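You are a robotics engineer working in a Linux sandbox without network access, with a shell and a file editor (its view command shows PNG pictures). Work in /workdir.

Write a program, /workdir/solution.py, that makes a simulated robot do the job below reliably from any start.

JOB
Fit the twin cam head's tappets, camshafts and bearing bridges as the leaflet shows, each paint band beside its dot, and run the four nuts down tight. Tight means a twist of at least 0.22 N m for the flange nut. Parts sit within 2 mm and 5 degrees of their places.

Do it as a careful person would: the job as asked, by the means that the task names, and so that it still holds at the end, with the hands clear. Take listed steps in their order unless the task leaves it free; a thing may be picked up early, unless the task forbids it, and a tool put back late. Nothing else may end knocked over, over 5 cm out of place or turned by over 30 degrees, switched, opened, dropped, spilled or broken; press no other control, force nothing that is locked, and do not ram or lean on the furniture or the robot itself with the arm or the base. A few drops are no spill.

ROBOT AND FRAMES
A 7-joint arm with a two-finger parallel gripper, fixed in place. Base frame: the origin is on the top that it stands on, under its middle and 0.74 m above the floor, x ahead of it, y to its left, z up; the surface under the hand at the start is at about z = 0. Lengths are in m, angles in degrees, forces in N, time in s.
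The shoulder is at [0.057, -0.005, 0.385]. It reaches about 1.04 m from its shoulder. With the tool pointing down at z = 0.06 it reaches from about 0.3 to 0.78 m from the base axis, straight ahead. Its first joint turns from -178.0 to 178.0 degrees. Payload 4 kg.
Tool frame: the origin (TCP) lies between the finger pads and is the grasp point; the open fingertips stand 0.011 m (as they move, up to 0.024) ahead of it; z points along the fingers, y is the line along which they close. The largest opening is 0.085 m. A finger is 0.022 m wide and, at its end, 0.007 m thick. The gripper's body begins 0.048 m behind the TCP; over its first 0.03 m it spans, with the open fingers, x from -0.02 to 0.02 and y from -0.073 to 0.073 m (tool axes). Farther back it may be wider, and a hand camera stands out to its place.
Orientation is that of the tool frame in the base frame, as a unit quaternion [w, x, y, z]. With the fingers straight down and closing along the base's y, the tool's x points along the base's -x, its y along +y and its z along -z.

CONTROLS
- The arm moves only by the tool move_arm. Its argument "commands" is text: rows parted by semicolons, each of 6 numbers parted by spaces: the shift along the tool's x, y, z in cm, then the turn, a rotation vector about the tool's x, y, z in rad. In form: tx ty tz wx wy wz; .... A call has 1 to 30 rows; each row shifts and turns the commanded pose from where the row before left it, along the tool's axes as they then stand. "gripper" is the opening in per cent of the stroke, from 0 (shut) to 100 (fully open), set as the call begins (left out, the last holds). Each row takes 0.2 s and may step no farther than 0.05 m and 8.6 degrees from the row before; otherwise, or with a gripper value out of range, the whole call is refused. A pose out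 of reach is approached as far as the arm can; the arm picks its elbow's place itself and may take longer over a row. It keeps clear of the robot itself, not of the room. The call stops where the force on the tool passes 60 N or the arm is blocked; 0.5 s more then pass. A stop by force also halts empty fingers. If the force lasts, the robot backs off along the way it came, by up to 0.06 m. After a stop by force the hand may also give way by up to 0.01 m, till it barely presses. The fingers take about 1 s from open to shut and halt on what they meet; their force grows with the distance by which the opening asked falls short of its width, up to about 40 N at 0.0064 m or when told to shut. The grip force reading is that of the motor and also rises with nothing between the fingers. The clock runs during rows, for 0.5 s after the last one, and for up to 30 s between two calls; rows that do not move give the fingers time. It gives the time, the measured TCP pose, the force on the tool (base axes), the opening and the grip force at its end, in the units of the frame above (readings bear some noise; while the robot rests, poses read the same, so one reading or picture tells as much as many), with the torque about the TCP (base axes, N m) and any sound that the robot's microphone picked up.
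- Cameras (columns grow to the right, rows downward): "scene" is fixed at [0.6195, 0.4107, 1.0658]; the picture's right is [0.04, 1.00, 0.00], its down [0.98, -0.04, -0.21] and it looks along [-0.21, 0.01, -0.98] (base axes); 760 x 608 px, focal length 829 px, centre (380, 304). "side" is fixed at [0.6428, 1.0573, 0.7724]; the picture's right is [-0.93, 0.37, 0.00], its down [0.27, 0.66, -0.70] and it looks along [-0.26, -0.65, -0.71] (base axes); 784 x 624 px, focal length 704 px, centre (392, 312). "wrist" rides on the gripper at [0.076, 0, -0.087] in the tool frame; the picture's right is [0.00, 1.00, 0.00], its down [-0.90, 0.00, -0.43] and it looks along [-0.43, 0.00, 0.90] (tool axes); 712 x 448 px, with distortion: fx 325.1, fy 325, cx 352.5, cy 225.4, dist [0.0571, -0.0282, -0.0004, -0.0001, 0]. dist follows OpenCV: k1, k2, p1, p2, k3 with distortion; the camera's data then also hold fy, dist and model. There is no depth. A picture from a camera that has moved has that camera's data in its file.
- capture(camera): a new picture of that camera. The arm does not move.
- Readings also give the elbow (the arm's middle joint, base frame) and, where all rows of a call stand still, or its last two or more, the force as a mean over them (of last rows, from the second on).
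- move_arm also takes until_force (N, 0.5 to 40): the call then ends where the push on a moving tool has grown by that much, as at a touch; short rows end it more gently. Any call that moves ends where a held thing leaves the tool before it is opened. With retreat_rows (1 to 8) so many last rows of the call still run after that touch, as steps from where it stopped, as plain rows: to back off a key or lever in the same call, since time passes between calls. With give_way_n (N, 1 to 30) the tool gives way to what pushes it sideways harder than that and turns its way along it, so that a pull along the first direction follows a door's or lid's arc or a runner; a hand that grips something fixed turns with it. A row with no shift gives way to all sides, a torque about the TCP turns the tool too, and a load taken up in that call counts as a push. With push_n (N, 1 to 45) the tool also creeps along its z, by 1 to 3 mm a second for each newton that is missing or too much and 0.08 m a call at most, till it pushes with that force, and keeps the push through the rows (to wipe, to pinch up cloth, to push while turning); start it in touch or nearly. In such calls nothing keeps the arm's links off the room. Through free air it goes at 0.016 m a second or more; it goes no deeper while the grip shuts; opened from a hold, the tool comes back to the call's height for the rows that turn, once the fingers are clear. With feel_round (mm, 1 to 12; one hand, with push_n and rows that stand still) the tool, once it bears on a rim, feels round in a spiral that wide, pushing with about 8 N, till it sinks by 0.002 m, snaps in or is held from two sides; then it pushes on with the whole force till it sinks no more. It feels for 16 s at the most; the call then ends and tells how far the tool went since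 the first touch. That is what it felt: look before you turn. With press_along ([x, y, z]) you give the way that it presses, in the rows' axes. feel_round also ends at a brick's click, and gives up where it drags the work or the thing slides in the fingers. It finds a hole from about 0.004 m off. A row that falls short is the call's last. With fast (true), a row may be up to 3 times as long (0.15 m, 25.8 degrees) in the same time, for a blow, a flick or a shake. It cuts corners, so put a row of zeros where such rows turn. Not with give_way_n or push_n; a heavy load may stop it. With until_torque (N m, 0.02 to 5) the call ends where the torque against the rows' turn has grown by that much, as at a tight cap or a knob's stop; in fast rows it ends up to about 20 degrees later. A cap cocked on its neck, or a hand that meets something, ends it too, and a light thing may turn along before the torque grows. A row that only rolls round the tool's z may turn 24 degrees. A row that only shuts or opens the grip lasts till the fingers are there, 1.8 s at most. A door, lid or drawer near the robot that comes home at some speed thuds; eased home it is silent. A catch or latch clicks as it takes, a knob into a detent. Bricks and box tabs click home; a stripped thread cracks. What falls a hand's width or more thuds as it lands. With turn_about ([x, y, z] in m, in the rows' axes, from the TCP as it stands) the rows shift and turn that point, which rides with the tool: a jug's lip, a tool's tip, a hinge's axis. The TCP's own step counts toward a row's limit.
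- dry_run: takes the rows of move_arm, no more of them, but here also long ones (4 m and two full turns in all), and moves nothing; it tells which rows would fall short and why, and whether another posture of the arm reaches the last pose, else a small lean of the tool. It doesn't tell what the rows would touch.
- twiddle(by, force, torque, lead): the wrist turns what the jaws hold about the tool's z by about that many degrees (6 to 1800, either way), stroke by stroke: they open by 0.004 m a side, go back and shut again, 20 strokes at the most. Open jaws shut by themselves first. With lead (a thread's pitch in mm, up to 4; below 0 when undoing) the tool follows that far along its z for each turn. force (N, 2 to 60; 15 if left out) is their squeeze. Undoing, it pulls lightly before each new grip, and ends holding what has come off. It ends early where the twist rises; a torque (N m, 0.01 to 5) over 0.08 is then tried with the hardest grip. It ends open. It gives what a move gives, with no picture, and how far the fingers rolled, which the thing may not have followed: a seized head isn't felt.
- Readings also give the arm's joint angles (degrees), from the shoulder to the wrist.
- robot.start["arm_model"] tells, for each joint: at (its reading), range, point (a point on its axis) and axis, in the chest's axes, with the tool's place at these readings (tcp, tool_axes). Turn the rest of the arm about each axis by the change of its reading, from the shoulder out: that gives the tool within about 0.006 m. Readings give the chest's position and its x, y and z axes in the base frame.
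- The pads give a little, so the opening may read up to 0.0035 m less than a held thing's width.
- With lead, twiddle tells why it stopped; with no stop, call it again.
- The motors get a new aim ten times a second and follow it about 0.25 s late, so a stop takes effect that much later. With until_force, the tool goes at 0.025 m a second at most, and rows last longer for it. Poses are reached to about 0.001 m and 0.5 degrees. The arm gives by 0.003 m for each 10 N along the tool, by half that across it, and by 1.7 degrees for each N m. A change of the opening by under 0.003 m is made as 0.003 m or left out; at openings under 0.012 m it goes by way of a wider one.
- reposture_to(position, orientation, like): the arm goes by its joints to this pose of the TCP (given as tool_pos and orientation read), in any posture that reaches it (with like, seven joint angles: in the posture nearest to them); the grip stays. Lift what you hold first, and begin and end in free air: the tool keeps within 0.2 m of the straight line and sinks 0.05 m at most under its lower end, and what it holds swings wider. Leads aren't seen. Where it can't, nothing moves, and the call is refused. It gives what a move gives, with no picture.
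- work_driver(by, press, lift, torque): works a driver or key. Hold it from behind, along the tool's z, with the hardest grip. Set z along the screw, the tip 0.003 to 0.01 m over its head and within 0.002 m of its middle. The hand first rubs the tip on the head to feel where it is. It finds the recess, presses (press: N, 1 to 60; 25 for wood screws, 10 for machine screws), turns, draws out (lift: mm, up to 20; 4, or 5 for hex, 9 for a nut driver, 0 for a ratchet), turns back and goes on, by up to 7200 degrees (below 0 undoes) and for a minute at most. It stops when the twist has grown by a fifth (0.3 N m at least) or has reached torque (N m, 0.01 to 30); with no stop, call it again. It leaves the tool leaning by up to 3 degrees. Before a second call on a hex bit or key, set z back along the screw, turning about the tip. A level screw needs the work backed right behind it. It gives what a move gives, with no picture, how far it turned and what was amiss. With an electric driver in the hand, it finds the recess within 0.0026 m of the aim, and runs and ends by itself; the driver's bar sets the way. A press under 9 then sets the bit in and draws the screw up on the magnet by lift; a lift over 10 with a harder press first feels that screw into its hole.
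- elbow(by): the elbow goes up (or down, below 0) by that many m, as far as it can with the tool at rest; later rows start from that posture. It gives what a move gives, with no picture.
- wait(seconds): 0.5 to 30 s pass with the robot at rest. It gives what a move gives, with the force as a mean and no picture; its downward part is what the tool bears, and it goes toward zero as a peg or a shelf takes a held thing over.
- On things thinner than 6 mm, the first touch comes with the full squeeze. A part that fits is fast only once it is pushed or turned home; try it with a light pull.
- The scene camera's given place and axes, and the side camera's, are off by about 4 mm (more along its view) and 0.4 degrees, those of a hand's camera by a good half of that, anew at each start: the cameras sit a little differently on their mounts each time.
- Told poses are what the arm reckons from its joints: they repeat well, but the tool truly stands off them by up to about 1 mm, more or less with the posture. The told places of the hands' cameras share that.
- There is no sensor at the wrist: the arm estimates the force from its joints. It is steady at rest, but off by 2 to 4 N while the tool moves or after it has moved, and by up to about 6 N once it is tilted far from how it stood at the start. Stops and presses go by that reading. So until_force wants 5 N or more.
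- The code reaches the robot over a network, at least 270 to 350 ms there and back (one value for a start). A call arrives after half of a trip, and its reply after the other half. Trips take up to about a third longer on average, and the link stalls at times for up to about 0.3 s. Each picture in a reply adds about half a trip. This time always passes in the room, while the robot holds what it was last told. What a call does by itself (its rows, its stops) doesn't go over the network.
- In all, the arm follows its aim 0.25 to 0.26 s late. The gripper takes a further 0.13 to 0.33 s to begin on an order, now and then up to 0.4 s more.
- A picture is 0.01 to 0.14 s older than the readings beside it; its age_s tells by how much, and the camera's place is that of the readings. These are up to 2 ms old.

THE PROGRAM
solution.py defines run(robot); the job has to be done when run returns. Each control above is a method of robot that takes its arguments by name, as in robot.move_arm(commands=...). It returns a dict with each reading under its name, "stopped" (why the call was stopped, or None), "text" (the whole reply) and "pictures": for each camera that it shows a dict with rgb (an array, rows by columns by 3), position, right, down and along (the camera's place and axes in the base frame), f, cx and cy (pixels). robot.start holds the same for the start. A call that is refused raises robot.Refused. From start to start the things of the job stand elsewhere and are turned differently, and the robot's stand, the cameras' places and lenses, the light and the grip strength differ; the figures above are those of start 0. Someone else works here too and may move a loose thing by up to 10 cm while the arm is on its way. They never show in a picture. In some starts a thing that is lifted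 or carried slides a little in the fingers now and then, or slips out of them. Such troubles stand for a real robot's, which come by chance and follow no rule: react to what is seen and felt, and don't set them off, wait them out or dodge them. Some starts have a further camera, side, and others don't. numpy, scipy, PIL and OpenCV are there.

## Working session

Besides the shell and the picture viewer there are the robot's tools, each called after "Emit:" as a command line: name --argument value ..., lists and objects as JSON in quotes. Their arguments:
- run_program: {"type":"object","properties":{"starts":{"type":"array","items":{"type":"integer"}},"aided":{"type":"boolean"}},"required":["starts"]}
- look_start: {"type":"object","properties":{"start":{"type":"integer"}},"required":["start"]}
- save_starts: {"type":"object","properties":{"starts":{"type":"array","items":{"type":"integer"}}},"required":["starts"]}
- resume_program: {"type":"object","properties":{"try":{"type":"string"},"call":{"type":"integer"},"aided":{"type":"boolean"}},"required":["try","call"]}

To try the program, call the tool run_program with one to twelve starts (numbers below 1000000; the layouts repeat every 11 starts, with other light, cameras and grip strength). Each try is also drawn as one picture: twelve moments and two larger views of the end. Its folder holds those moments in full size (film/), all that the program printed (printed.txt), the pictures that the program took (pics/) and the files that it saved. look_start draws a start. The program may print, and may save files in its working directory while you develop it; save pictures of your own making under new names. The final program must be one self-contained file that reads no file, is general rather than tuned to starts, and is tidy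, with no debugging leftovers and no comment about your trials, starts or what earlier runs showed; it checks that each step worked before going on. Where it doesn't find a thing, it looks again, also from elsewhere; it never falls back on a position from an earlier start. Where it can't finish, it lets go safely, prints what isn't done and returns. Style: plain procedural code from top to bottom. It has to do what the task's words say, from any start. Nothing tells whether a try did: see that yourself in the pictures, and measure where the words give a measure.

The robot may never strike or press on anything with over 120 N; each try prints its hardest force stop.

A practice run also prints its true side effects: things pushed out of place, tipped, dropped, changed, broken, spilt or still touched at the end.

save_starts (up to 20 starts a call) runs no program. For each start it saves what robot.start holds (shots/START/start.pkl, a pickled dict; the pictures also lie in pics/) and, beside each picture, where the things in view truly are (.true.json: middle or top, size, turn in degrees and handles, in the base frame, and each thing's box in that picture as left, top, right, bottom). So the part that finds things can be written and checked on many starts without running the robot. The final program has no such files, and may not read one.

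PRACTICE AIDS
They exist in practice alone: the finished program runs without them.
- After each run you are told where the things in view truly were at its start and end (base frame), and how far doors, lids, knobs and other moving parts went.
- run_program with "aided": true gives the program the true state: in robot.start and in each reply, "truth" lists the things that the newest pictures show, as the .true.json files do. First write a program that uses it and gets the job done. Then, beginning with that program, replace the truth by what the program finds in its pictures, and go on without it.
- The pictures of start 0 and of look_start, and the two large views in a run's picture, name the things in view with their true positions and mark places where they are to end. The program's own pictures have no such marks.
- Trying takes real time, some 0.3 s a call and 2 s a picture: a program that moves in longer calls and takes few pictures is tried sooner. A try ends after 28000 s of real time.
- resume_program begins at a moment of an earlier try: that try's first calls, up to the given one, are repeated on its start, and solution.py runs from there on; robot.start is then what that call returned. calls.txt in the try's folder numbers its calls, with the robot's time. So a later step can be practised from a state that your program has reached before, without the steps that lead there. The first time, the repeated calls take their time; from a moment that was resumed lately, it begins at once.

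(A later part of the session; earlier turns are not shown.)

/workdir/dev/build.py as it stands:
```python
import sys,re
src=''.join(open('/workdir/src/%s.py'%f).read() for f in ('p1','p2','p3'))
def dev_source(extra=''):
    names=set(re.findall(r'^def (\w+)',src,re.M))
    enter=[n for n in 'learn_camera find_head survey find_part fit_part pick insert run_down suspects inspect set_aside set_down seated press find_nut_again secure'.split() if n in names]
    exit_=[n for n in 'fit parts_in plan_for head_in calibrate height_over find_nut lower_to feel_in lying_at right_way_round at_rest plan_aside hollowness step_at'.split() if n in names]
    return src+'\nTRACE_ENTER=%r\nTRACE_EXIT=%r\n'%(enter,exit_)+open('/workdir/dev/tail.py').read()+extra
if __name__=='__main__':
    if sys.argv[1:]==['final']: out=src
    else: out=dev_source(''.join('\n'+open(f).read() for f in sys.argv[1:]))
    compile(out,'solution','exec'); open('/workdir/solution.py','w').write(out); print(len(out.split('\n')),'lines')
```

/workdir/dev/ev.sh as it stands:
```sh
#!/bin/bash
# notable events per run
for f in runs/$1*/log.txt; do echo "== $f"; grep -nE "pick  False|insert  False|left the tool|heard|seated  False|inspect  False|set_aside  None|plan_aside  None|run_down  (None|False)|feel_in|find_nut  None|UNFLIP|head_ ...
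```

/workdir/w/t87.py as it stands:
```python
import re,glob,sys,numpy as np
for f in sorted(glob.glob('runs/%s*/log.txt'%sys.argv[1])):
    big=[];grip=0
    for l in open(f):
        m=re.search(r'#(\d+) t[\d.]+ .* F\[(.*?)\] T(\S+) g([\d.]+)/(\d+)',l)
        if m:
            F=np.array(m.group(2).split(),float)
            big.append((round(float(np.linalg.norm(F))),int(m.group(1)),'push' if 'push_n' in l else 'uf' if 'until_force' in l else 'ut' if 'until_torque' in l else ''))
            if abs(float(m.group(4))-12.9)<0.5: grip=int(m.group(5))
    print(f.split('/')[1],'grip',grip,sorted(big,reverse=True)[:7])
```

View /workdir/w/a.png

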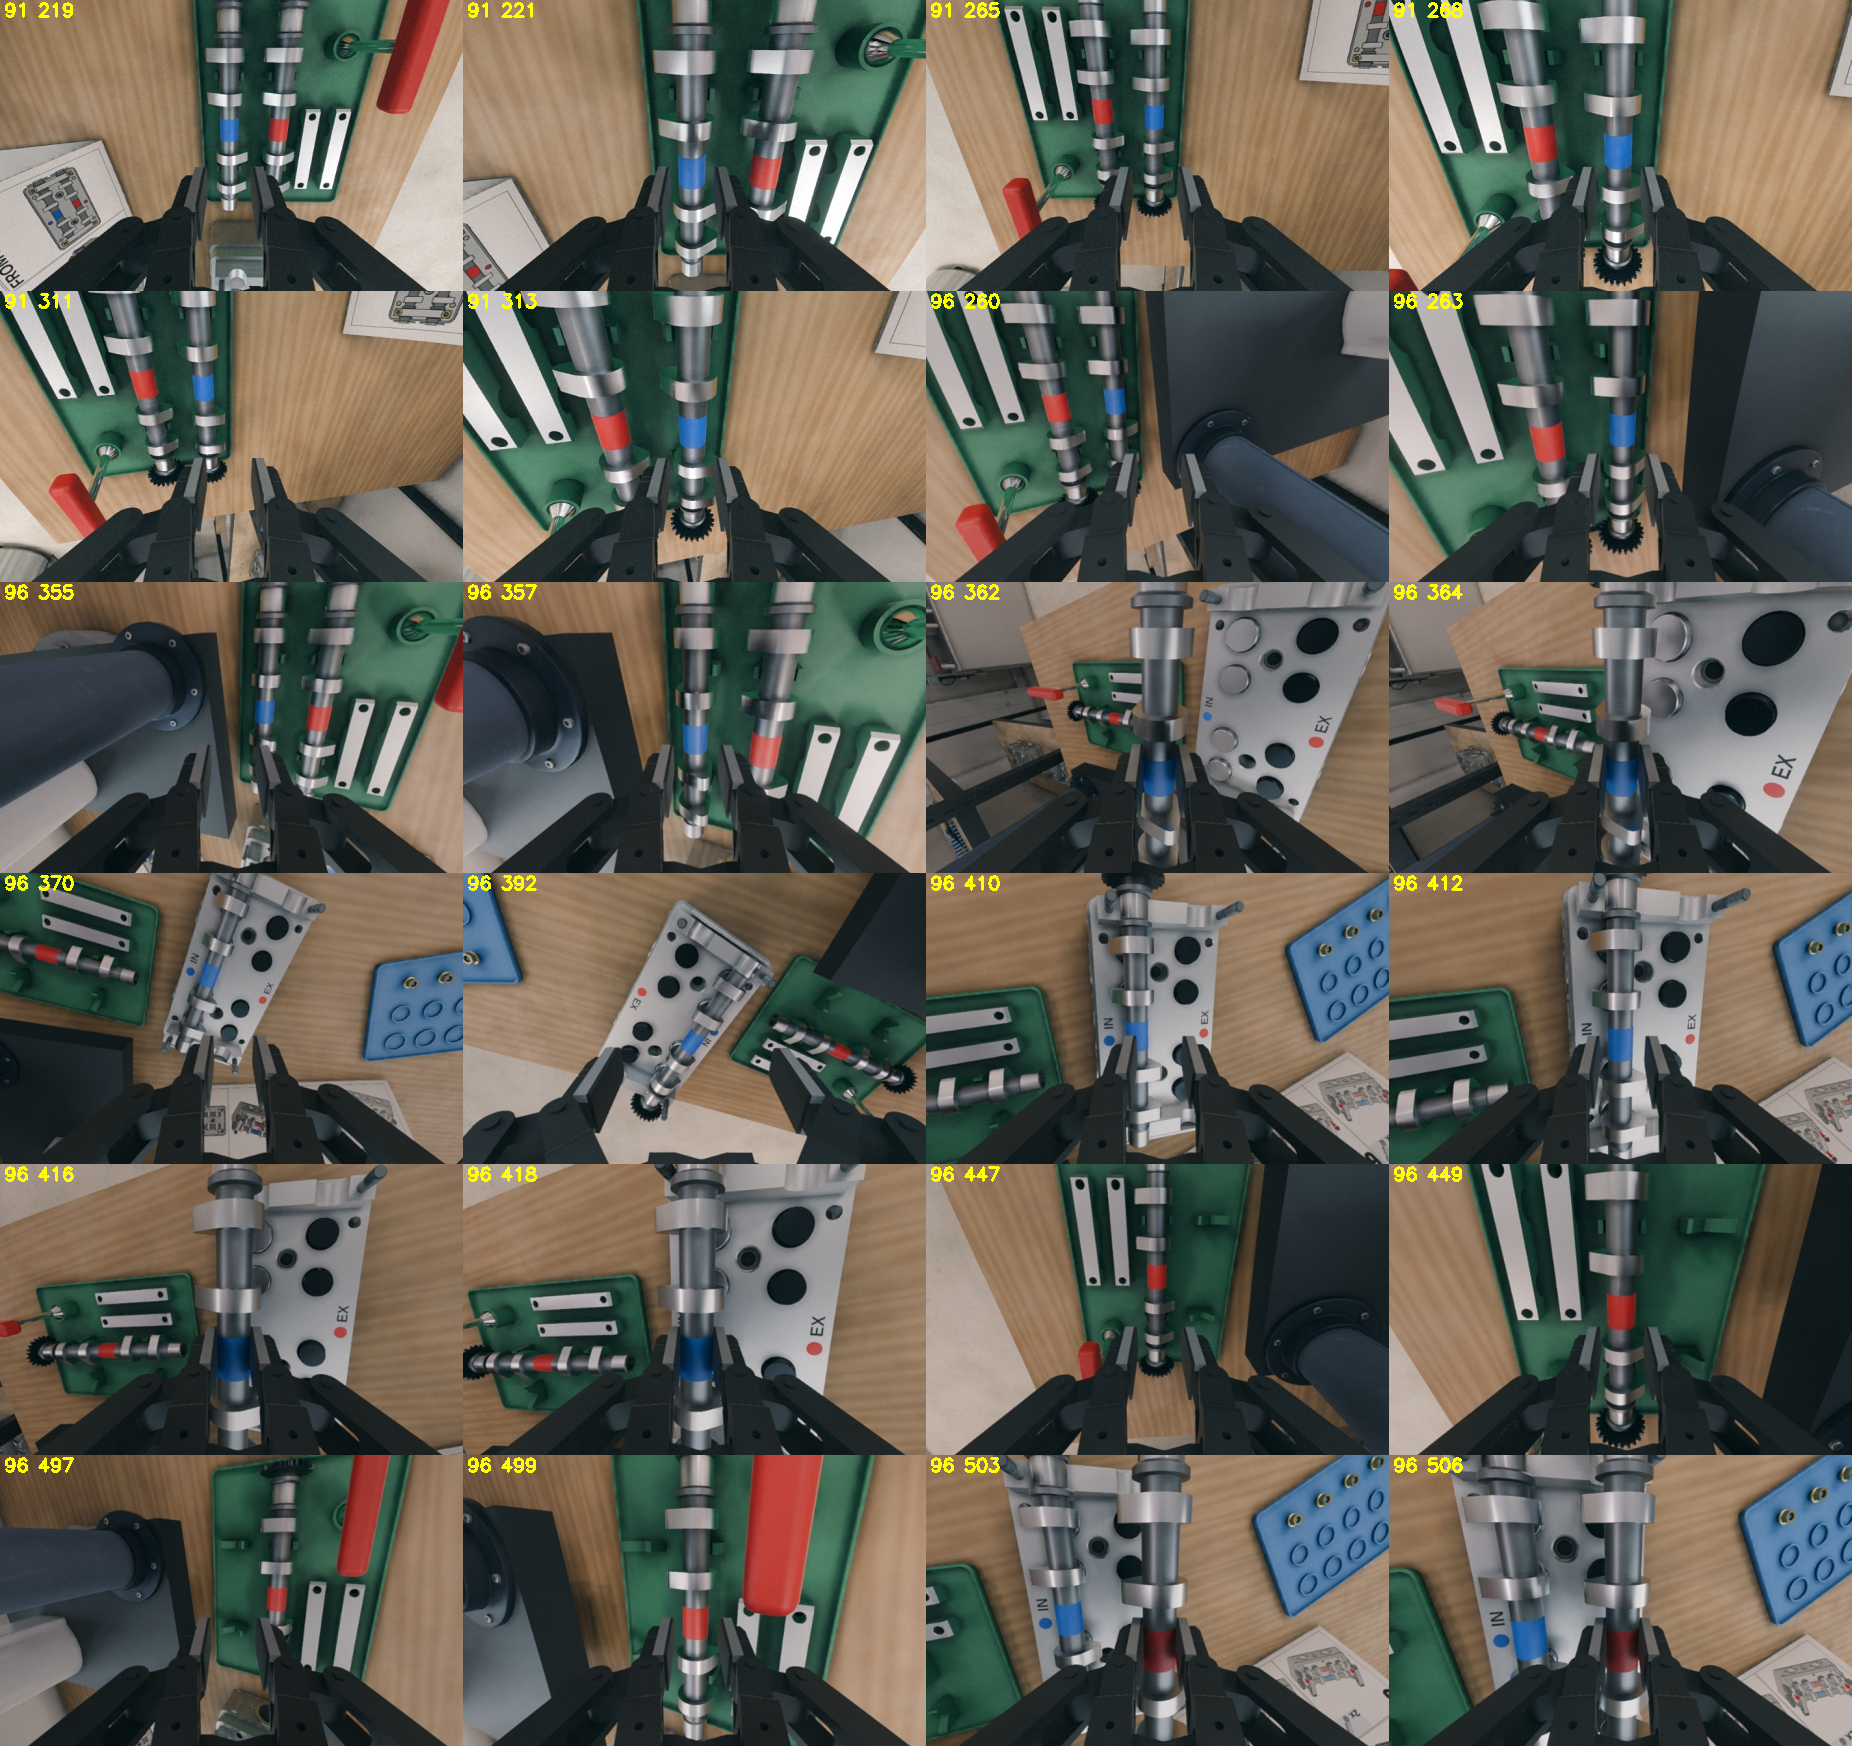

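```bash
cd /workdir && python3 - <<'E'
import glob
for s,ns in ((91,(221,268,313,351)),(96,(263,357,364,412,449,499))):
    pics=[int(f.split('/')[-1][:3]) for f in sorted(glob.glob(f'runs/038_start{s}/pics/*.png')) if not f.split('/')[-1].startswith('000')]
    calls=[l.split() for l in open(f'runs/038_start{s}/calls.txt')]
    caps=[i for i,c in enumerate(calls) if c[3]=='capture']
    print(s,len(pics),len(caps))
    for n in ns:
        i=caps[pics.index(n)]; j=caps[pics.index(n)+1]
        print(n,' | '.join('%s %.1fs'%(c[3],float(c[1])-float(p[1])) for p,c in zip(calls[i:j],calls[i+1:j+1])))
E
```

```text
91 168 168
221 move_arm 3.6s | move_arm 1.6s | move_arm 1.6s | move_arm 2.8s | capture 0.4s
268 move_arm 3.4s | move_arm 1.5s | move_arm 1.4s | move_arm 3.0s | capture 0.4s
313 move_arm 3.6s | move_arm 1.6s | move_arm 3.6s | capture 0.4s
351 move_arm 3.6s | move_arm 1.4s | move_arm 3.7s | capture 0.3s
96 186 186
263 move_arm 3.4s | move_arm 1.4s | move_arm 1.6s | move_arm 2.5s | capture 0.4s
357 move_arm 3.6s | move_arm 1.4s | move_arm 4.7s | capture 0.3s
364 move_arm 1.6s | move_arm 1.8s | move_arm 1.4s | move_arm 1.2s | move_arm 2.8s | capture 0.3s
412 move_arm 3.4s | move_arm 1.6s | move_arm 2.7s | capture 0.3s
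449 move_arm 3.6s | move_arm 1.6s | move_arm 1.5s | move_arm 2.8s | capture 0.3s
499 move_arm 3.7s | move_arm 1.6s | move_arm 4.7s | capture 0.3s
```

```bash
cd /workdir && cp solution.py w/final_v28.py && python3 dev/build.py
```

```text
2163 lines
```

Emit:
run_program --starts '[91,96,100,101,102,103,104,105,106,107,108,109]'

```text
start 91: the program ran to its end; ended at 1123 s after 597 calls; force stops 0; side effects: none; picture: runs/039_start91/film.png
truly, at the start (base frame, m): twin cam head middle [0.36, 0.333, 0.058], turned 91.0 degrees; inlet tappet middle [0.298, -0.052, 0.017], turned 86.0 degrees; inlet tappet middle [0.302, -0.002, 0.017], turned 86.0 degrees; inlet tappet middle [0.305, 0.048, 0.017], turned 86.0 degrees; inlet tappet middle [0.309, 0.098, 0.017], turned 86.0 degrees; inlet camshaft middle [0.314, 0.629, 0.032], turned 92.0 degrees; exhaust tappet middle [0.353, -0.056, 0.017], turned 86.0 degrees; exhaust tappet middle [0.357, -0.006, 0.017], turned 86.0 degrees; exhaust tappet middle [0.36, 0.044, 0.017], turned 86.0 degrees; exhaust tappet middle [0.364, 0.094, 0.017], turned 86.0 degrees; exhaust camshaft middle [0.37, 0.631, 0.032], turned 92.0 degrees; bearing bridge middle [0.411, 0.587, 0.014], turned 2.0 degrees; bearing bridge middle [0.445, 0.588, 0.014], turned 2.0 degrees; flange nut middle [0.408, -0.06, 0.015], turned 86.0 degrees; flange nut middle [0.412, -0.01, 0.015], turned 86.0 degrees; flange nut middle [0.415, 0.04, 0.015], turned 86.0 degrees
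truly, at the end (base frame, m): twin cam head middle [0.367, 0.329, 0.058], turned 90.0 degrees; inlet tappet middle [0.34, 0.405, 0.058], turned 72.0 degrees; inlet tappet middle [0.339, 0.364, 0.058], turned 118.0 degrees; inlet tappet middle [0.339, 0.295, 0.058], turned 118.0 degrees; inlet tappet middle [0.338, 0.254, 0.058], turned 102.0 degrees; inlet camshaft middle [0.339, 0.337, 0.086], turned 90.0 degrees; exhaust tappet middle [0.395, 0.404, 0.058], turned 101.0 degrees; exhaust tappet middle [0.395, 0.363, 0.058], turned 163.0 degrees; exhaust tappet middle [0.395, 0.295, 0.058], turned 121.0 degrees; exhaust tappet middle [0.394, 0.254, 0.058], turned 167.0 degrees; exhaust camshaft middle [0.395, 0.337, 0.086], turned 90.0 degrees; bearing bridge middle [0.366, 0.226, 0.095], turned -90.0 degrees; bearing bridge middle [0.368, 0.432, 0.095], turned -90.0 degrees; flange nut middle [0.32, 0.433, 0.108], turned 136.0 degrees; flange nut middle [0.415, 0.432, 0.108], turned 136.0 degrees; flange nut middle [0.319, 0.227, 0.108], turned 106.0 degrees
robot time 1123, calls 597, pics 138, real 1340

start 96: the program ran to its end; ended at 1152 s after 633 calls; force stops 0; side effects: none; picture: runs/039_start96/film.png
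truly, at the start (base frame, m): twin cam head middle [0.244, 0.327, 0.058], turned 78.0 degrees; inlet tappet middle [0.698, 0.303, 0.017], turned -160.0 degrees; inlet tappet middle [0.651, 0.287, 0.017], turned -160.0 degrees; inlet tappet middle [0.604, 0.27, 0.017], turned -160.0 degrees; inlet tappet middle [0.557, 0.253, 0.017], turned -160.0 degrees; inlet camshaft middle [-0.013, 0.25, 0.032], turned 174.0 degrees; exhaust tappet middle [0.679, 0.355, 0.017], turned -160.0 degrees; exhaust tappet middle [0.632, 0.338, 0.017], turned -160.0 degrees; exhaust tappet middle [0.585, 0.322, 0.017], turned -160.0 degrees; exhaust tappet middle [0.538, 0.305, 0.017], turned -160.0 degrees; exhaust camshaft middle [-0.007, 0.305, 0.032], turned 174.0 degrees; bearing bridge middle [0.042, 0.34, 0.014], turned 84.0 degrees; bearing bridge middle [0.045, 0.374, 0.014], turned 84.0 degrees; flange nut middle [0.661, 0.407, 0.015], turned -160.0 degrees; flange nut middle [0.614, 0.39, 0.015], turned -160.0 degrees; flange nut middle [0.567, 0.374, 0.015], turned -160.0 degrees
truly, at the end (base frame, m): twin cam head middle [0.251, 0.323, 0.058], turned 78.0 degrees; inlet tappet middle [0.239, 0.403, 0.058], turned -84.0 degrees; inlet tappet middle [0.231, 0.363, 0.058], turned -136.0 degrees; inlet tappet middle [0.216, 0.295, 0.058], turned -137.0 degrees; inlet tappet middle [0.207, 0.255, 0.058], turned -5.0 degrees; inlet camshaft middle [0.225, 0.336, 0.086], turned 78.0 degrees; exhaust tappet middle [0.294, 0.391, 0.058], turned -141.0 degrees; exhaust tappet middle [0.285, 0.351, 0.058], turned -95.0 degrees; exhaust tappet middle [0.271, 0.283, 0.058], turned -141.0 degrees; exhaust tappet middle [0.262, 0.243, 0.058], turned -130.0 degrees; exhaust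 camshaft middle [0.279, 0.324, 0.086], turned 78.0 degrees; bearing bridge middle [0.229, 0.222, 0.095], turned 78.0 degrees; bearing bridge middle [0.273, 0.423, 0.095], turned 78.0 degrees; flange nut middle [0.226, 0.434, 0.108], turned 120.0 degrees; flange nut middle [0.319, 0.414, 0.108], turned -121.0 degrees; flange nut middle [0.182, 0.232, 0.108], turned -150.0 degrees
robot time 1152, calls 633, pics 138, real 1397

start 100: the program ran to its end; ended at 1174 s after 589 calls; force stops 0; side effects: none; picture: runs/039_start100/film.png
truly, at the start (base frame, m): twin cam head middle [0.387, 0.413, 0.058], turned 171.0 degrees; inlet tappet middle [0.328, 0.011, 0.017], turned 100.0 degrees; inlet tappet middle [0.319, 0.061, 0.017], turned 100.0 degrees; inlet tappet middle [0.311, 0.11, 0.017], turned 100.0 degrees; inlet tappet middle [0.302, 0.159, 0.017], turned 100.0 degrees; inlet camshaft middle [0.318, 0.678, 0.032], turned 85.0 degrees; exhaust tappet middle [0.382, 0.021, 0.017], turned 100.0 degrees; exhaust tappet middle [0.373, 0.07, 0.017], turned 100.0 degrees; exhaust tappet middle [0.365, 0.119, 0.017], turned 100.0 degrees; exhaust tappet middle [0.356, 0.169, 0.017], turned 100.0 degrees; exhaust camshaft middle [0.374, 0.673, 0.032], turned 85.0 degrees; bearing bridge middle [0.41, 0.625, 0.014], turned -5.0 degrees; bearing bridge middle [0.444, 0.622, 0.014], turned -5.0 degrees; flange nut middle [0.436, 0.03, 0.015], turned 100.0 degrees; flange nut middle [0.428, 0.08, 0.015], turned 100.0 degrees; flange nut middle [0.419, 0.129, 0.015], turned 100.0 degrees
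truly, at the end (base frame, m): twin cam head middle [0.391, 0.417, 0.058], turned 171.0 degrees; inlet tappet middle [0.312, 0.401, 0.058], turned 93.0 degrees; inlet tappet middle [0.353, 0.395, 0.058], turned 139.0 degrees; inlet tappet middle [0.421, 0.384, 0.058], turned 118.0 degrees; inlet tappet middle [0.461, 0.378, 0.058], turned 106.0 degrees; inlet camshaft middle [0.379, 0.391, 0.086], turned 171.0 degrees; exhaust tappet middle [0.321, 0.457, 0.058], turned 93.0 degrees; exhaust tappet middle [0.361, 0.45, 0.058], turned 162.0 degrees; exhaust tappet middle [0.43, 0.439, 0.058], turned 131.0 degrees; exhaust tappet middle [0.47, 0.433, 0.058], turned -87.0 degrees; exhaust camshaft middle [0.388, 0.446, 0.086], turned 171.0 degrees; bearing bridge middle [0.493, 0.401, 0.095], turned -9.0 degrees; bearing bridge middle [0.29, 0.434, 0.095], turned -9.0 degrees; flange nut middle [0.282, 0.386, 0.108], turned 95.0 degrees; flange nut middle [0.297, 0.48, 0.108], turned 65.0 degrees; flange nut middle [0.485, 0.354, 0.108], turned 95.0 degrees
robot time 1174, calls 589, pics 138, real 1414

start 101: the program ran to its end; ended at 1271 s after 718 calls; force stops 0; side effects: none; picture: runs/039_start101/film.png
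truly, at the start (base frame, m): twin cam head middle [0.343, 0.312, 0.058], turned 169.0 degrees; inlet tappet middle [0.737, 0.28, 0.017], turned -167.0 degrees; inlet tappet middle [0.688, 0.269, 0.017], turned -167.0 degrees; inlet tappet middle [0.639, 0.257, 0.017], turned -167.0 degrees; inlet tappet middle [0.59, 0.246, 0.017], turned -167.0 degrees; inlet camshaft middle [0.036, 0.265, 0.032], turned 172.0 degrees; exhaust tappet middle [0.724, 0.334, 0.017], turned -167.0 degrees; exhaust tappet middle [0.675, 0.322, 0.017], turned -167.0 degrees; exhaust tappet middle [0.627, 0.311, 0.017], turned -167.0 degrees; exhaust tappet middle [0.578, 0.3, 0.017], turned -167.0 degrees; exhaust camshaft middle [0.044, 0.32, 0.032], turned 172.0 degrees; bearing bridge middle [0.094, 0.353, 0.014], turned 82.0 degrees; bearing bridge middle [0.099, 0.387, 0.014], turned 82.0 degrees; flange nut middle [0.712, 0.387, 0.015], turned -167.0 degrees; flange nut middle [0.663, 0.376, 0.015], turned -167.0 degrees; flange nut middle [0.614, 0.365, 0.015], turned -167.0 degrees
truly, at the end (base frame, m): twin cam head middle [0.346, 0.315, 0.058], turned 169.0 degrees; inlet tappet middle [0.267, 0.302, 0.058], turned 31.0 degrees; inlet tappet middle [0.307, 0.294, 0.058], turned -148.0 degrees; inlet tappet middle [0.375, 0.281, 0.058], turned -149.0 degrees; inlet tappet middle [0.415, 0.274, 0.058], turned -1.0 degrees; inlet camshaft middle [0.334, 0.289, 0.086], turned 169.0 degrees; exhaust tappet middle [0.277, 0.357, 0.058], turned -1.0 degrees; exhaust tappet middle [0.318, 0.349, 0.058], turned -126.0 degrees; exhaust tappet middle [0.385, 0.336, 0.058], turned -149.0 degrees; exhaust tappet middle [0.426, 0.328, 0.058], turned -1.0 degrees; exhaust camshaft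 middle [0.345, 0.344, 0.086], turned 169.0 degrees; bearing bridge middle [0.448, 0.296, 0.095], turned -11.0 degrees; bearing bridge middle [0.245, 0.335, 0.095], turned 169.0 degrees; flange nut middle [0.236, 0.288, 0.108], turned -146.0 degrees; flange nut middle [0.254, 0.381, 0.108], turned 64.0 degrees; flange nut middle [0.438, 0.249, 0.108], turned -145.0 degrees
robot time 1271, calls 718, pics 142, real 1674

start 102: the program ran to its end; ended at 1240 s after 657 calls; force stops 0; side effects: none; picture: runs/039_start102/film.png
truly, at the start (base frame, m): twin cam head middle [0.36, 0.333, 0.058], turned 91.0 degrees; inlet tappet middle [0.298, -0.052, 0.017], turned 86.0 degrees; inlet tappet middle [0.302, -0.002, 0.017], turned 86.0 degrees; inlet tappet middle [0.305, 0.048, 0.017], turned 86.0 degrees; inlet tappet middle [0.309, 0.098, 0.017], turned 86.0 degrees; inlet camshaft middle [0.314, 0.629, 0.032], turned 92.0 degrees; exhaust tappet middle [0.353, -0.056, 0.017], turned 86.0 degrees; exhaust tappet middle [0.357, -0.006, 0.017], turned 86.0 degrees; exhaust tappet middle [0.36, 0.044, 0.017], turned 86.0 degrees; exhaust tappet middle [0.364, 0.094, 0.017], turned 86.0 degrees; exhaust camshaft middle [0.37, 0.631, 0.032], turned 92.0 degrees; bearing bridge middle [0.411, 0.587, 0.014], turned 2.0 degrees; bearing bridge middle [0.445, 0.588, 0.014], turned 2.0 degrees; flange nut middle [0.408, -0.06, 0.015], turned 86.0 degrees; flange nut middle [0.412, -0.01, 0.015], turned 86.0 degrees; flange nut middle [0.415, 0.04, 0.015], turned 86.0 degrees
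truly, at the end (base frame, m): twin cam head middle [0.369, 0.329, 0.058], turned 89.0 degrees; inlet tappet middle [0.342, 0.404, 0.058], turned 72.0 degrees; inlet tappet middle [0.341, 0.363, 0.058], turned 117.0 degrees; inlet tappet middle [0.341, 0.294, 0.058], turned 120.0 degrees; inlet tappet middle [0.34, 0.253, 0.058], turned 101.0 degrees; inlet camshaft middle [0.341, 0.336, 0.086], turned 89.0 degrees; exhaust tappet middle [0.398, 0.404, 0.058], turned -7.0 degrees; exhaust tappet middle [0.397, 0.363, 0.058], turned 164.0 degrees; exhaust tappet middle [0.396, 0.294, 0.058], turned 118.0 degrees; exhaust tappet middle [0.396, 0.253, 0.058], turned 173.0 degrees; exhaust camshaft middle [0.397, 0.336, 0.086], turned 89.0 degrees; bearing bridge middle [0.368, 0.225, 0.095], turned -91.0 degrees; bearing bridge middle [0.37, 0.431, 0.095], turned -90.0 degrees; flange nut middle [0.322, 0.432, 0.108], turned 137.0 degrees; flange nut middle [0.417, 0.431, 0.108], turned 137.0 degrees; flange nut middle [0.32, 0.226, 0.108], turned 46.0 degrees
robot time 1239, calls 657, pics 145, real 1687

start 103: the program ran to its end; ended at 1188 s after 615 calls; force stops 0; side effects: none; picture: runs/039_start103/film.png
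truly, at the start (base frame, m): twin cam head middle [0.338, 0.327, 0.058], turned -102.0 degrees; inlet tappet middle [0.708, 0.281, 0.017], turned -179.0 degrees; inlet tappet middle [0.658, 0.28, 0.017], turned -179.0 degrees; inlet tappet middle [0.608, 0.278, 0.017], turned -179.0 degrees; inlet tappet middle [0.558, 0.277, 0.017], turned -179.0 degrees; inlet camshaft middle [0.014, 0.28, 0.032], turned -172.0 degrees; exhaust tappet middle [0.706, 0.336, 0.017], turned -179.0 degrees; exhaust tappet middle [0.656, 0.335, 0.017], turned -179.0 degrees; exhaust tappet middle [0.606, 0.333, 0.017], turned -179.0 degrees; exhaust tappet middle [0.556, 0.332, 0.017], turned -179.0 degrees; exhaust camshaft middle [0.006, 0.335, 0.032], turned -172.0 degrees; bearing bridge middle [0.045, 0.381, 0.014], turned 98.0 degrees; bearing bridge middle [0.04, 0.415, 0.014], turned 98.0 degrees; flange nut middle [0.705, 0.391, 0.015], turned -179.0 degrees; flange nut middle [0.655, 0.39, 0.015], turned -179.0 degrees; flange nut middle [0.605, 0.388, 0.015], turned -179.0 degrees
truly, at the end (base frame, m): twin cam head middle [0.337, 0.328, 0.058], turned -102.0 degrees; inlet tappet middle [0.348, 0.248, 0.058], turned -100.0 degrees; inlet tappet middle [0.357, 0.288, 0.058], turned -156.0 degrees; inlet tappet middle [0.371, 0.356, 0.058], turned -158.0 degrees; inlet tappet middle [0.38, 0.396, 0.058], turned -156.0 degrees; inlet camshaft middle [0.363, 0.315, 0.086], turned -102.0 degrees; exhaust tappet middle [0.294, 0.26, 0.058], turned 22.0 degrees; exhaust tappet middle [0.302, 0.3, 0.058], turned -115.0 degrees; exhaust tappet middle [0.317, 0.367, 0.058], turned -159.0 degrees; exhaust tappet middle [0.325, 0.408, 0.058], turned 81.0 degrees; exhaust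 camshaft middle [0.308, 0.327, 0.086], turned -102.0 degrees; bearing bridge middle [0.358, 0.429, 0.095], turned 78.0 degrees; bearing bridge middle [0.315, 0.227, 0.095], turned 78.0 degrees; flange nut middle [0.362, 0.217, 0.108], turned -151.0 degrees; flange nut middle [0.269, 0.237, 0.108], turned 180.0 degrees; flange nut middle [0.405, 0.419, 0.108], turned -180.0 degrees
robot time 1188, calls 615, pics 138, real 1350

start 104: the program ran to its end; ended at 1149 s after 607 calls; force stops 0; side effects: none; picture: runs/039_start104/film.png
truly, at the start (base frame, m): twin cam head middle [0.363, 0.289, 0.058], turned 156.0 degrees; inlet tappet middle [0.333, -0.07, 0.017], turned 101.0 degrees; inlet tappet middle [0.324, -0.021, 0.017], turned 101.0 degrees; inlet tappet middle [0.314, 0.028, 0.017], turned 101.0 degrees; inlet tappet middle [0.304, 0.077, 0.017], turned 101.0 degrees; inlet camshaft middle [0.317, 0.645, 0.032], turned 97.0 degrees; exhaust tappet middle [0.387, -0.059, 0.017], turned 101.0 degrees; exhaust tappet middle [0.378, -0.01, 0.017], turned 101.0 degrees; exhaust tappet middle [0.368, 0.039, 0.017], turned 101.0 degrees; exhaust tappet middle [0.358, 0.088, 0.017], turned 101.0 degrees; exhaust camshaft middle [0.373, 0.652, 0.032], turned 97.0 degrees; bearing bridge middle [0.418, 0.612, 0.014], turned 7.0 degrees; bearing bridge middle [0.452, 0.616, 0.014], turned 7.0 degrees; flange nut middle [0.441, -0.049, 0.015], turned 101.0 degrees; flange nut middle [0.432, 0.0, 0.015], turned 101.0 degrees; flange nut middle [0.422, 0.049, 0.015], turned 101.0 degrees
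truly, at the end (base frame, m): twin cam head middle [0.37, 0.292, 0.058], turned 157.0 degrees; inlet tappet middle [0.29, 0.295, 0.058], turned 79.0 degrees; inlet tappet middle [0.327, 0.28, 0.058], turned 138.0 degrees; inlet tappet middle [0.391, 0.253, 0.058], turned 138.0 degrees; inlet tappet middle [0.429, 0.237, 0.058], turned 106.0 degrees; inlet camshaft middle [0.353, 0.269, 0.086], turned 157.0 degrees; exhaust tappet middle [0.312, 0.347, 0.058], turned 78.0 degrees; exhaust tappet middle [0.349, 0.331, 0.058], turned -174.0 degrees; exhaust tappet middle [0.413, 0.304, 0.058], turned 141.0 degrees; exhaust tappet middle [0.45, 0.288, 0.058], turned -165.0 degrees; exhaust camshaft middle [0.374, 0.32, 0.086], turned 157.0 degrees; bearing bridge middle [0.465, 0.252, 0.095], turned 157.0 degrees; bearing bridge middle [0.276, 0.332, 0.095], turned 157.0 degrees; flange nut middle [0.257, 0.288, 0.108], turned 173.0 degrees; flange nut middle [0.294, 0.376, 0.108], turned 55.0 degrees; flange nut middle [0.446, 0.208, 0.108], turned 83.0 degrees
robot time 1149, calls 607, pics 139, real 1515

start 105: the program ran to its end; ended at 1216 s after 654 calls; force stops 0; side effects: none; picture: runs/039_start105/film.png
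truly, at the start (base frame, m): twin cam head middle [0.353, 0.415, 0.058], turned 159.0 degrees; inlet tappet middle [0.747, 0.35, 0.017], turned -161.0 degrees; inlet tappet middle [0.7, 0.333, 0.017], turned -161.0 degrees; inlet tappet middle [0.653, 0.317, 0.017], turned -161.0 degrees; inlet tappet middle [0.606, 0.301, 0.017], turned -161.0 degrees; inlet camshaft middle [0.028, 0.326, 0.032], turned 165.0 degrees; exhaust tappet middle [0.729, 0.402, 0.017], turned -161.0 degrees; exhaust tappet middle [0.682, 0.385, 0.017], turned -161.0 degrees; exhaust tappet middle [0.635, 0.369, 0.017], turned -161.0 degrees; exhaust tappet middle [0.588, 0.352, 0.017], turned -161.0 degrees; exhaust camshaft middle [0.042, 0.38, 0.032], turned 165.0 degrees; bearing bridge middle [0.096, 0.407, 0.014], turned 75.0 degrees; bearing bridge middle [0.105, 0.44, 0.014], turned 75.0 degrees; flange nut middle [0.711, 0.454, 0.015], turned -161.0 degrees; flange nut middle [0.664, 0.437, 0.015], turned -161.0 degrees; flange nut middle [0.617, 0.421, 0.015], turned -161.0 degrees
truly, at the end (base frame, m): twin cam head middle [0.359, 0.419, 0.058], turned 159.0 degrees; inlet tappet middle [0.279, 0.42, 0.058], turned -59.0 degrees; inlet tappet middle [0.317, 0.405, 0.058], turned -137.0 degrees; inlet tappet middle [0.381, 0.38, 0.058], turned -138.0 degrees; inlet tappet middle [0.42, 0.365, 0.058], turned -4.0 degrees; inlet camshaft middle [0.343, 0.395, 0.086], turned 159.0 degrees; exhaust tappet middle [0.299, 0.472, 0.058], turned 11.0 degrees; exhaust tappet middle [0.338, 0.457, 0.058], turned -121.0 degrees; exhaust tappet middle [0.402, 0.432, 0.058], turned -135.0 degrees; exhaust tappet middle [0.44, 0.417, 0.058], turned -4.0 degrees; exhaust camshaft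 middle [0.363, 0.447, 0.086], turned 159.0 degrees; bearing bridge middle [0.264, 0.456, 0.095], turned -21.0 degrees; bearing bridge middle [0.456, 0.381, 0.095], turned -21.0 degrees; flange nut middle [0.246, 0.412, 0.108], turned -70.0 degrees; flange nut middle [0.281, 0.5, 0.108], turned 171.0 degrees; flange nut middle [0.438, 0.337, 0.108], turned 141.0 degrees
robot time 1215, calls 654, pics 139, real 1600

start 106: the program ran to its end; ended at 1193 s after 673 calls; force stops 0; side effects: none; picture: runs/039_start106/film.png
truly, at the start (base frame, m): twin cam head middle [0.259, 0.321, 0.058], turned -107.0 degrees; inlet tappet middle [0.674, 0.251, 0.017], turned 170.0 degrees; inlet tappet middle [0.625, 0.26, 0.017], turned 170.0 degrees; inlet tappet middle [0.575, 0.268, 0.017], turned 170.0 degrees; inlet tappet middle [0.526, 0.277, 0.017], turned 170.0 degrees; inlet camshaft middle [-0.023, 0.271, 0.032], turned -177.0 degrees; exhaust tappet middle [0.683, 0.305, 0.017], turned 170.0 degrees; exhaust tappet middle [0.634, 0.314, 0.017], turned 170.0 degrees; exhaust tappet middle [0.585, 0.322, 0.017], turned 170.0 degrees; exhaust tappet middle [0.536, 0.331, 0.017], turned 170.0 degrees; exhaust camshaft middle [-0.026, 0.327, 0.032], turned -177.0 degrees; bearing bridge middle [0.017, 0.37, 0.014], turned 93.0 degrees; bearing bridge middle [0.015, 0.404, 0.014], turned 93.0 degrees; flange nut middle [0.693, 0.359, 0.015], turned 170.0 degrees; flange nut middle [0.643, 0.368, 0.015], turned 170.0 degrees; flange nut middle [0.594, 0.377, 0.015], turned 170.0 degrees
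truly, at the end (base frame, m): twin cam head middle [0.258, 0.323, 0.058], turned -108.0 degrees; inlet tappet middle [0.261, 0.242, 0.058], turned -180.0 degrees; inlet tappet middle [0.274, 0.282, 0.058], turned -164.0 degrees; inlet tappet middle [0.295, 0.347, 0.058], turned -120.0 degrees; inlet tappet middle [0.307, 0.386, 0.058], turned -121.0 degrees; inlet camshaft middle [0.282, 0.308, 0.086], turned -108.0 degrees; exhaust tappet middle [0.208, 0.259, 0.058], turned -121.0 degrees; exhaust tappet middle [0.22, 0.299, 0.058], turned -164.0 degrees; exhaust tappet middle [0.241, 0.364, 0.058], turned -161.0 degrees; exhaust tappet middle [0.254, 0.403, 0.058], turned -163.0 degrees; exhaust camshaft middle [0.229, 0.325, 0.086], turned -108.0 degrees; bearing bridge middle [0.289, 0.421, 0.095], turned 72.0 degrees; bearing bridge middle [0.226, 0.225, 0.095], turned 72.0 degrees; flange nut middle [0.272, 0.21, 0.108], turned -153.0 degrees; flange nut middle [0.181, 0.239, 0.108], turned 177.0 degrees; flange nut middle [0.334, 0.407, 0.108], turned 177.0 degrees
robot time 1193, calls 673, pics 141, real 1480

start 107: the program ran to its end; ended at 1245 s after 670 calls; force stops 0; side effects: none; picture: runs/039_start107/film.png
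truly, at the start (base frame, m): twin cam head middle [0.244, 0.327, 0.058], turned 78.0 degrees; inlet tappet middle [0.698, 0.304, 0.017], turned -160.0 degrees; inlet tappet middle [0.651, 0.287, 0.017], turned -160.0 degrees; inlet tappet middle [0.604, 0.27, 0.017], turned -160.0 degrees; inlet tappet middle [0.556, 0.253, 0.017], turned -160.0 degrees; inlet camshaft middle [-0.013, 0.25, 0.032], turned 174.0 degrees; exhaust tappet middle [0.679, 0.356, 0.017], turned -160.0 degrees; exhaust tappet middle [0.632, 0.339, 0.017], turned -160.0 degrees; exhaust tappet middle [0.585, 0.322, 0.017], turned -160.0 degrees; exhaust tappet middle [0.538, 0.305, 0.017], turned -160.0 degrees; exhaust camshaft middle [-0.008, 0.305, 0.032], turned 174.0 degrees; bearing bridge middle [0.042, 0.34, 0.014], turned 84.0 degrees; bearing bridge middle [0.045, 0.374, 0.014], turned 84.0 degrees; flange nut middle [0.661, 0.407, 0.015], turned -160.0 degrees; flange nut middle [0.614, 0.391, 0.015], turned -160.0 degrees; flange nut middle [0.567, 0.374, 0.015], turned -160.0 degrees
truly, at the end (base frame, m): twin cam head middle [0.25, 0.325, 0.058], turned 78.0 degrees; inlet tappet middle [0.238, 0.404, 0.058], turned -84.0 degrees; inlet tappet middle [0.23, 0.364, 0.058], turned -128.0 degrees; inlet tappet middle [0.216, 0.296, 0.058], turned -129.0 degrees; inlet tappet middle [0.207, 0.256, 0.058], turned -83.0 degrees; inlet camshaft middle [0.224, 0.338, 0.086], turned 78.0 degrees; exhaust tappet middle [0.293, 0.393, 0.058], turned -140.0 degrees; exhaust tappet middle [0.285, 0.352, 0.058], turned -95.0 degrees; exhaust tappet middle [0.27, 0.285, 0.058], turned -140.0 degrees; exhaust tappet middle [0.262, 0.245, 0.058], turned -128.0 degrees; exhaust camshaft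 middle [0.279, 0.326, 0.086], turned 78.0 degrees; bearing bridge middle [0.229, 0.223, 0.095], turned 78.0 degrees; bearing bridge middle [0.272, 0.425, 0.095], turned 78.0 degrees; flange nut middle [0.225, 0.435, 0.108], turned -177.0 degrees; flange nut middle [0.318, 0.416, 0.108], turned -117.0 degrees; flange nut middle [0.182, 0.234, 0.108], turned -147.0 degrees
robot time 1245, calls 670, pics 140, real 1626

start 108: the program ran to its end; ended at 1193 s after 639 calls; force stops 0; side effects: none; picture: runs/039_start108/film.png
truly, at the start (base frame, m): twin cam head middle [0.476, 0.002, 0.058], turned 5.0 degrees; inlet tappet middle [0.707, -0.306, 0.017], turned 144.0 degrees; inlet tappet middle [0.666, -0.277, 0.017], turned 144.0 degrees; inlet tappet middle [0.626, -0.248, 0.017], turned 144.0 degrees; inlet tappet middle [0.585, -0.218, 0.017], turned 144.0 degrees; inlet camshaft middle [0.196, 0.183, 0.032], turned 139.0 degrees; exhaust tappet middle [0.739, -0.262, 0.017], turned 144.0 degrees; exhaust tappet middle [0.699, -0.233, 0.017], turned 144.0 degrees; exhaust tappet middle [0.658, -0.203, 0.017], turned 144.0 degrees; exhaust tappet middle [0.618, -0.174, 0.017], turned 144.0 degrees; exhaust camshaft middle [0.233, 0.225, 0.032], turned 139.0 degrees; bearing bridge middle [0.293, 0.225, 0.014], turned 49.0 degrees; bearing bridge middle [0.316, 0.25, 0.014], turned 49.0 degrees; flange nut middle [0.771, -0.218, 0.015], turned 144.0 degrees; flange nut middle [0.731, -0.188, 0.015], turned 144.0 degrees; flange nut middle [0.69, -0.159, 0.015], turned 144.0 degrees
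truly, at the end (base frame, m): twin cam head middle [0.474, -0.007, 0.058], turned 3.0 degrees; inlet tappet middle [0.548, 0.025, 0.058], turned -151.0 degrees; inlet tappet middle [0.507, 0.022, 0.058], turned 163.0 degrees; inlet tappet middle [0.438, 0.018, 0.058], turned -180.0 degrees; inlet tappet middle [0.397, 0.016, 0.058], turned -107.0 degrees; inlet camshaft middle [0.48, 0.021, 0.086], turned 3.0 degrees; exhaust tappet middle [0.551, -0.031, 0.058], turned 152.0 degrees; exhaust tappet middle [0.51, -0.033, 0.058], turned -163.0 degrees; exhaust tappet middle [0.441, -0.037, 0.058], turned 164.0 degrees; exhaust tappet middle [0.4, -0.04, 0.058], turned 163.0 degrees; exhaust camshaft middle [0.484, -0.035, 0.086], turned 3.0 degrees; bearing bridge middle [0.371, -0.014, 0.095], turned 3.0 degrees; bearing bridge middle [0.577, -0.002, 0.095], turned 4.0 degrees; flange nut middle [0.574, 0.046, 0.108], turned 46.0 degrees; flange nut middle [0.58, -0.049, 0.108], turned 167.0 degrees; flange nut middle [0.368, 0.034, 0.108], turned 137.0 degrees
robot time 1193, calls 639, pics 140, real 1433

start 109: the program ran to its end; ended at 1127 s after 580 calls; force stops 0; side effects: none; picture: runs/039_start109/film.png
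truly, at the start (base frame, m): twin cam head middle [0.321, 0.405, 0.058], turned 175.0 degrees; inlet tappet middle [0.719, 0.319, 0.017], turned -177.0 degrees; inlet tappet middle [0.669, 0.316, 0.017], turned -177.0 degrees; inlet tappet middle [0.619, 0.313, 0.017], turned -177.0 degrees; inlet tappet middle [0.57, 0.31, 0.017], turned -177.0 degrees; inlet camshaft middle [0.033, 0.323, 0.032], turned -169.0 degrees; exhaust tappet middle [0.716, 0.374, 0.017], turned -177.0 degrees; exhaust tappet middle [0.666, 0.371, 0.017], turned -177.0 degrees; exhaust tappet middle [0.616, 0.368, 0.017], turned -177.0 degrees; exhaust tappet middle [0.566, 0.365, 0.017], turned -177.0 degrees; exhaust camshaft middle [0.022, 0.378, 0.032], turned -169.0 degrees; bearing bridge middle [0.058, 0.427, 0.014], turned 101.0 degrees; bearing bridge middle [0.052, 0.46, 0.014], turned 101.0 degrees; flange nut middle [0.713, 0.429, 0.015], turned -177.0 degrees; flange nut middle [0.663, 0.426, 0.015], turned -177.0 degrees; flange nut middle [0.613, 0.423, 0.015], turned -177.0 degrees
truly, at the end (base frame, m): twin cam head middle [0.322, 0.407, 0.058], turned 175.0 degrees; inlet tappet middle [0.245, 0.386, 0.058], turned -1.0 degrees; inlet tappet middle [0.285, 0.382, 0.058], turned -151.0 degrees; inlet tappet middle [0.354, 0.376, 0.058], turned -150.0 degrees; inlet tappet middle [0.395, 0.372, 0.058], turned -1.0 degrees; inlet camshaft middle [0.313, 0.379, 0.086], turned 175.0 degrees; exhaust tappet middle [0.249, 0.441, 0.058], turned 1.0 degrees; exhaust tappet middle [0.29, 0.438, 0.058], turned -125.0 degrees; exhaust tappet middle [0.359, 0.432, 0.058], turned -151.0 degrees; exhaust tappet middle [0.4, 0.428, 0.058], turned 29.0 degrees; exhaust camshaft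 middle [0.318, 0.435, 0.086], turned 175.0 degrees; bearing bridge middle [0.425, 0.398, 0.095], turned -5.0 degrees; bearing bridge middle [0.22, 0.416, 0.095], turned 175.0 degrees; flange nut middle [0.215, 0.368, 0.108], turned -139.0 degrees; flange nut middle [0.224, 0.463, 0.108], turned 132.0 degrees; flange nut middle [0.421, 0.351, 0.108], turned 160.0 degrees
robot time 1127, calls 580, pics 138, real 1229
```

```bash
cd /workdir && cp w/final_v28.py solution.py && python3 - <<'E'
import cv2,numpy as np
L=[(91,227),(91,273),(91,317),(91,319),(96,268),(96,364),(96,370),(96,455)]
ims=[]
for s,n in L:
    im=cv2.imread(f'runs/038_start{s}/pics/{n:03d}_wrist.png')
    im=cv2.resize(im,None,fx=.9,fy=.9,interpolation=cv2.INTER_AREA)
    cv2.putText(im,f'{s} {n}',(4,16),0,.6,(0,255,255),2); ims.append(im)
ims.append(ims[0]*0)
cv2.imwrite('w/a.png',np.vstack([np.hstack(ims[i:i+3]) for i in range(0,9,3)]))
E
dev/ev.sh 039; python3 w/t87.py 039; cat runs/039*/printed.txt | sort | uniq -c | head -20
```

```text
== runs/039_start100/log.txt
4: < head_in None
== runs/039_start101/log.txt
== runs/039_start102/log.txt
== runs/039_start103/log.txt
== runs/039_start104/log.txt
== runs/039_start105/log.txt
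== runs/039_start106/log.txt
== runs/039_start107/log.txt
== runs/039_start108/log.txt
== runs/039_start109/log.txt
== runs/039_start91/log.txt
4: < head_in None
== runs/039_start96/log.txt
039_start100 grip 39 [(11, 456, ''), (10, 562, ''), (10, 498, ''), (10, 414, ''), (9, 576, ''), (9, 569, ''), (9, 541, '')]
039_start101 grip 36 [(11, 584, ''), (11, 465, ''), (10, 560, ''), (10, 437, ''), (9, 709, ''), (9, 695, ''), (9, 664, '')]
039_start102 grip 32 [(28, 547, 'push'), (26, 653, 'push'), (26, 449, 'push'), (24, 373, 'push'), (11, 633, ''), (11, 619, ''), (11, 574, '')]
039_start103 grip 43 [(16, 257, 'uf'), (6, 250, 'uf'), (6, 211, ''), (5, 410, 'ut'), (5, 342, 'ut'), (5, 215, 'uf'), (5, 195, '')]
039_start104 grip 34 [(13, 478, ''), (12, 372, 'uf'), (11, 587, ''), (10, 594, ''), (10, 580, ''), (10, 566, ''), (10, 471, '')]
039_start105 grip 40 [(13, 255, 'uf'), (10, 641, ''), (10, 606, ''), (10, 544, ''), (10, 537, ''), (9, 634, ''), (8, 627, '')]
039_start106 grip 42 [(7, 206, ''), (6, 652, 'ut'), (6, 228, 'uf'), (6, 209, 'uf'), (6, 208, 'uf'), (6, 204, ''), (5, 664, 'ut')]
039_start107 grip 34 [(25, 575, 'push'), (16, 659, ''), (11, 658, ''), (10, 637, ''), (9, 630, ''), (9, 623, ''), (9, 252, 'uf')]
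039_start108 grip 41 [(10, 605, ''), (9, 619, ''), (9, 612, ''), (8, 626, ''), (8, 591, ''), (8, 584, ''), (7, 598, '')]
039_start109 grip 34 [(14, 171, 'uf'), (7, 420, ''), (5, 488, ''), (5, 487, ''), (5, 476, ''), (5, 413, ''), (5, 325, 'ut')]
039_start91 grip 37 [(10, 582, ''), (10, 575, ''), (10, 568, ''), (10, 561, ''), (10, 547, ''), (9, 554, ''), (9, 505, '')]
039_start96 grip 39 [(8, 619, ''), (8, 461, ''), (7, 612, ''), (7, 605, ''), (7, 598, ''), (6, 584, ''), (6, 454, '')]
      1 robot time 1123, calls 597, pics 138, real 1340
      1 robot time 1127, calls 580, pics 138, real 1229
      1 robot time 1149, calls 607, pics 139, real 1515
      1 robot time 1152, calls 633, pics 138, real 1397
      1 robot time 1174, calls 589, pics 138, real 1414
      1 robot time 1188, calls 615, pics 138, real 1350
      1 robot time 1193, calls 639, pics 140, real 1433
      1 robot time 1193, calls 673, pics 141, real 1480
      1 robot time 1215, calls 654, pics 139, real 1600
      1 robot time 1239, calls 657, pics 145, real 1687
      1 robot time 1245, calls 670, pics 140, real 1626
      1 robot time 1271, calls 718, pics 142, real 1674
```

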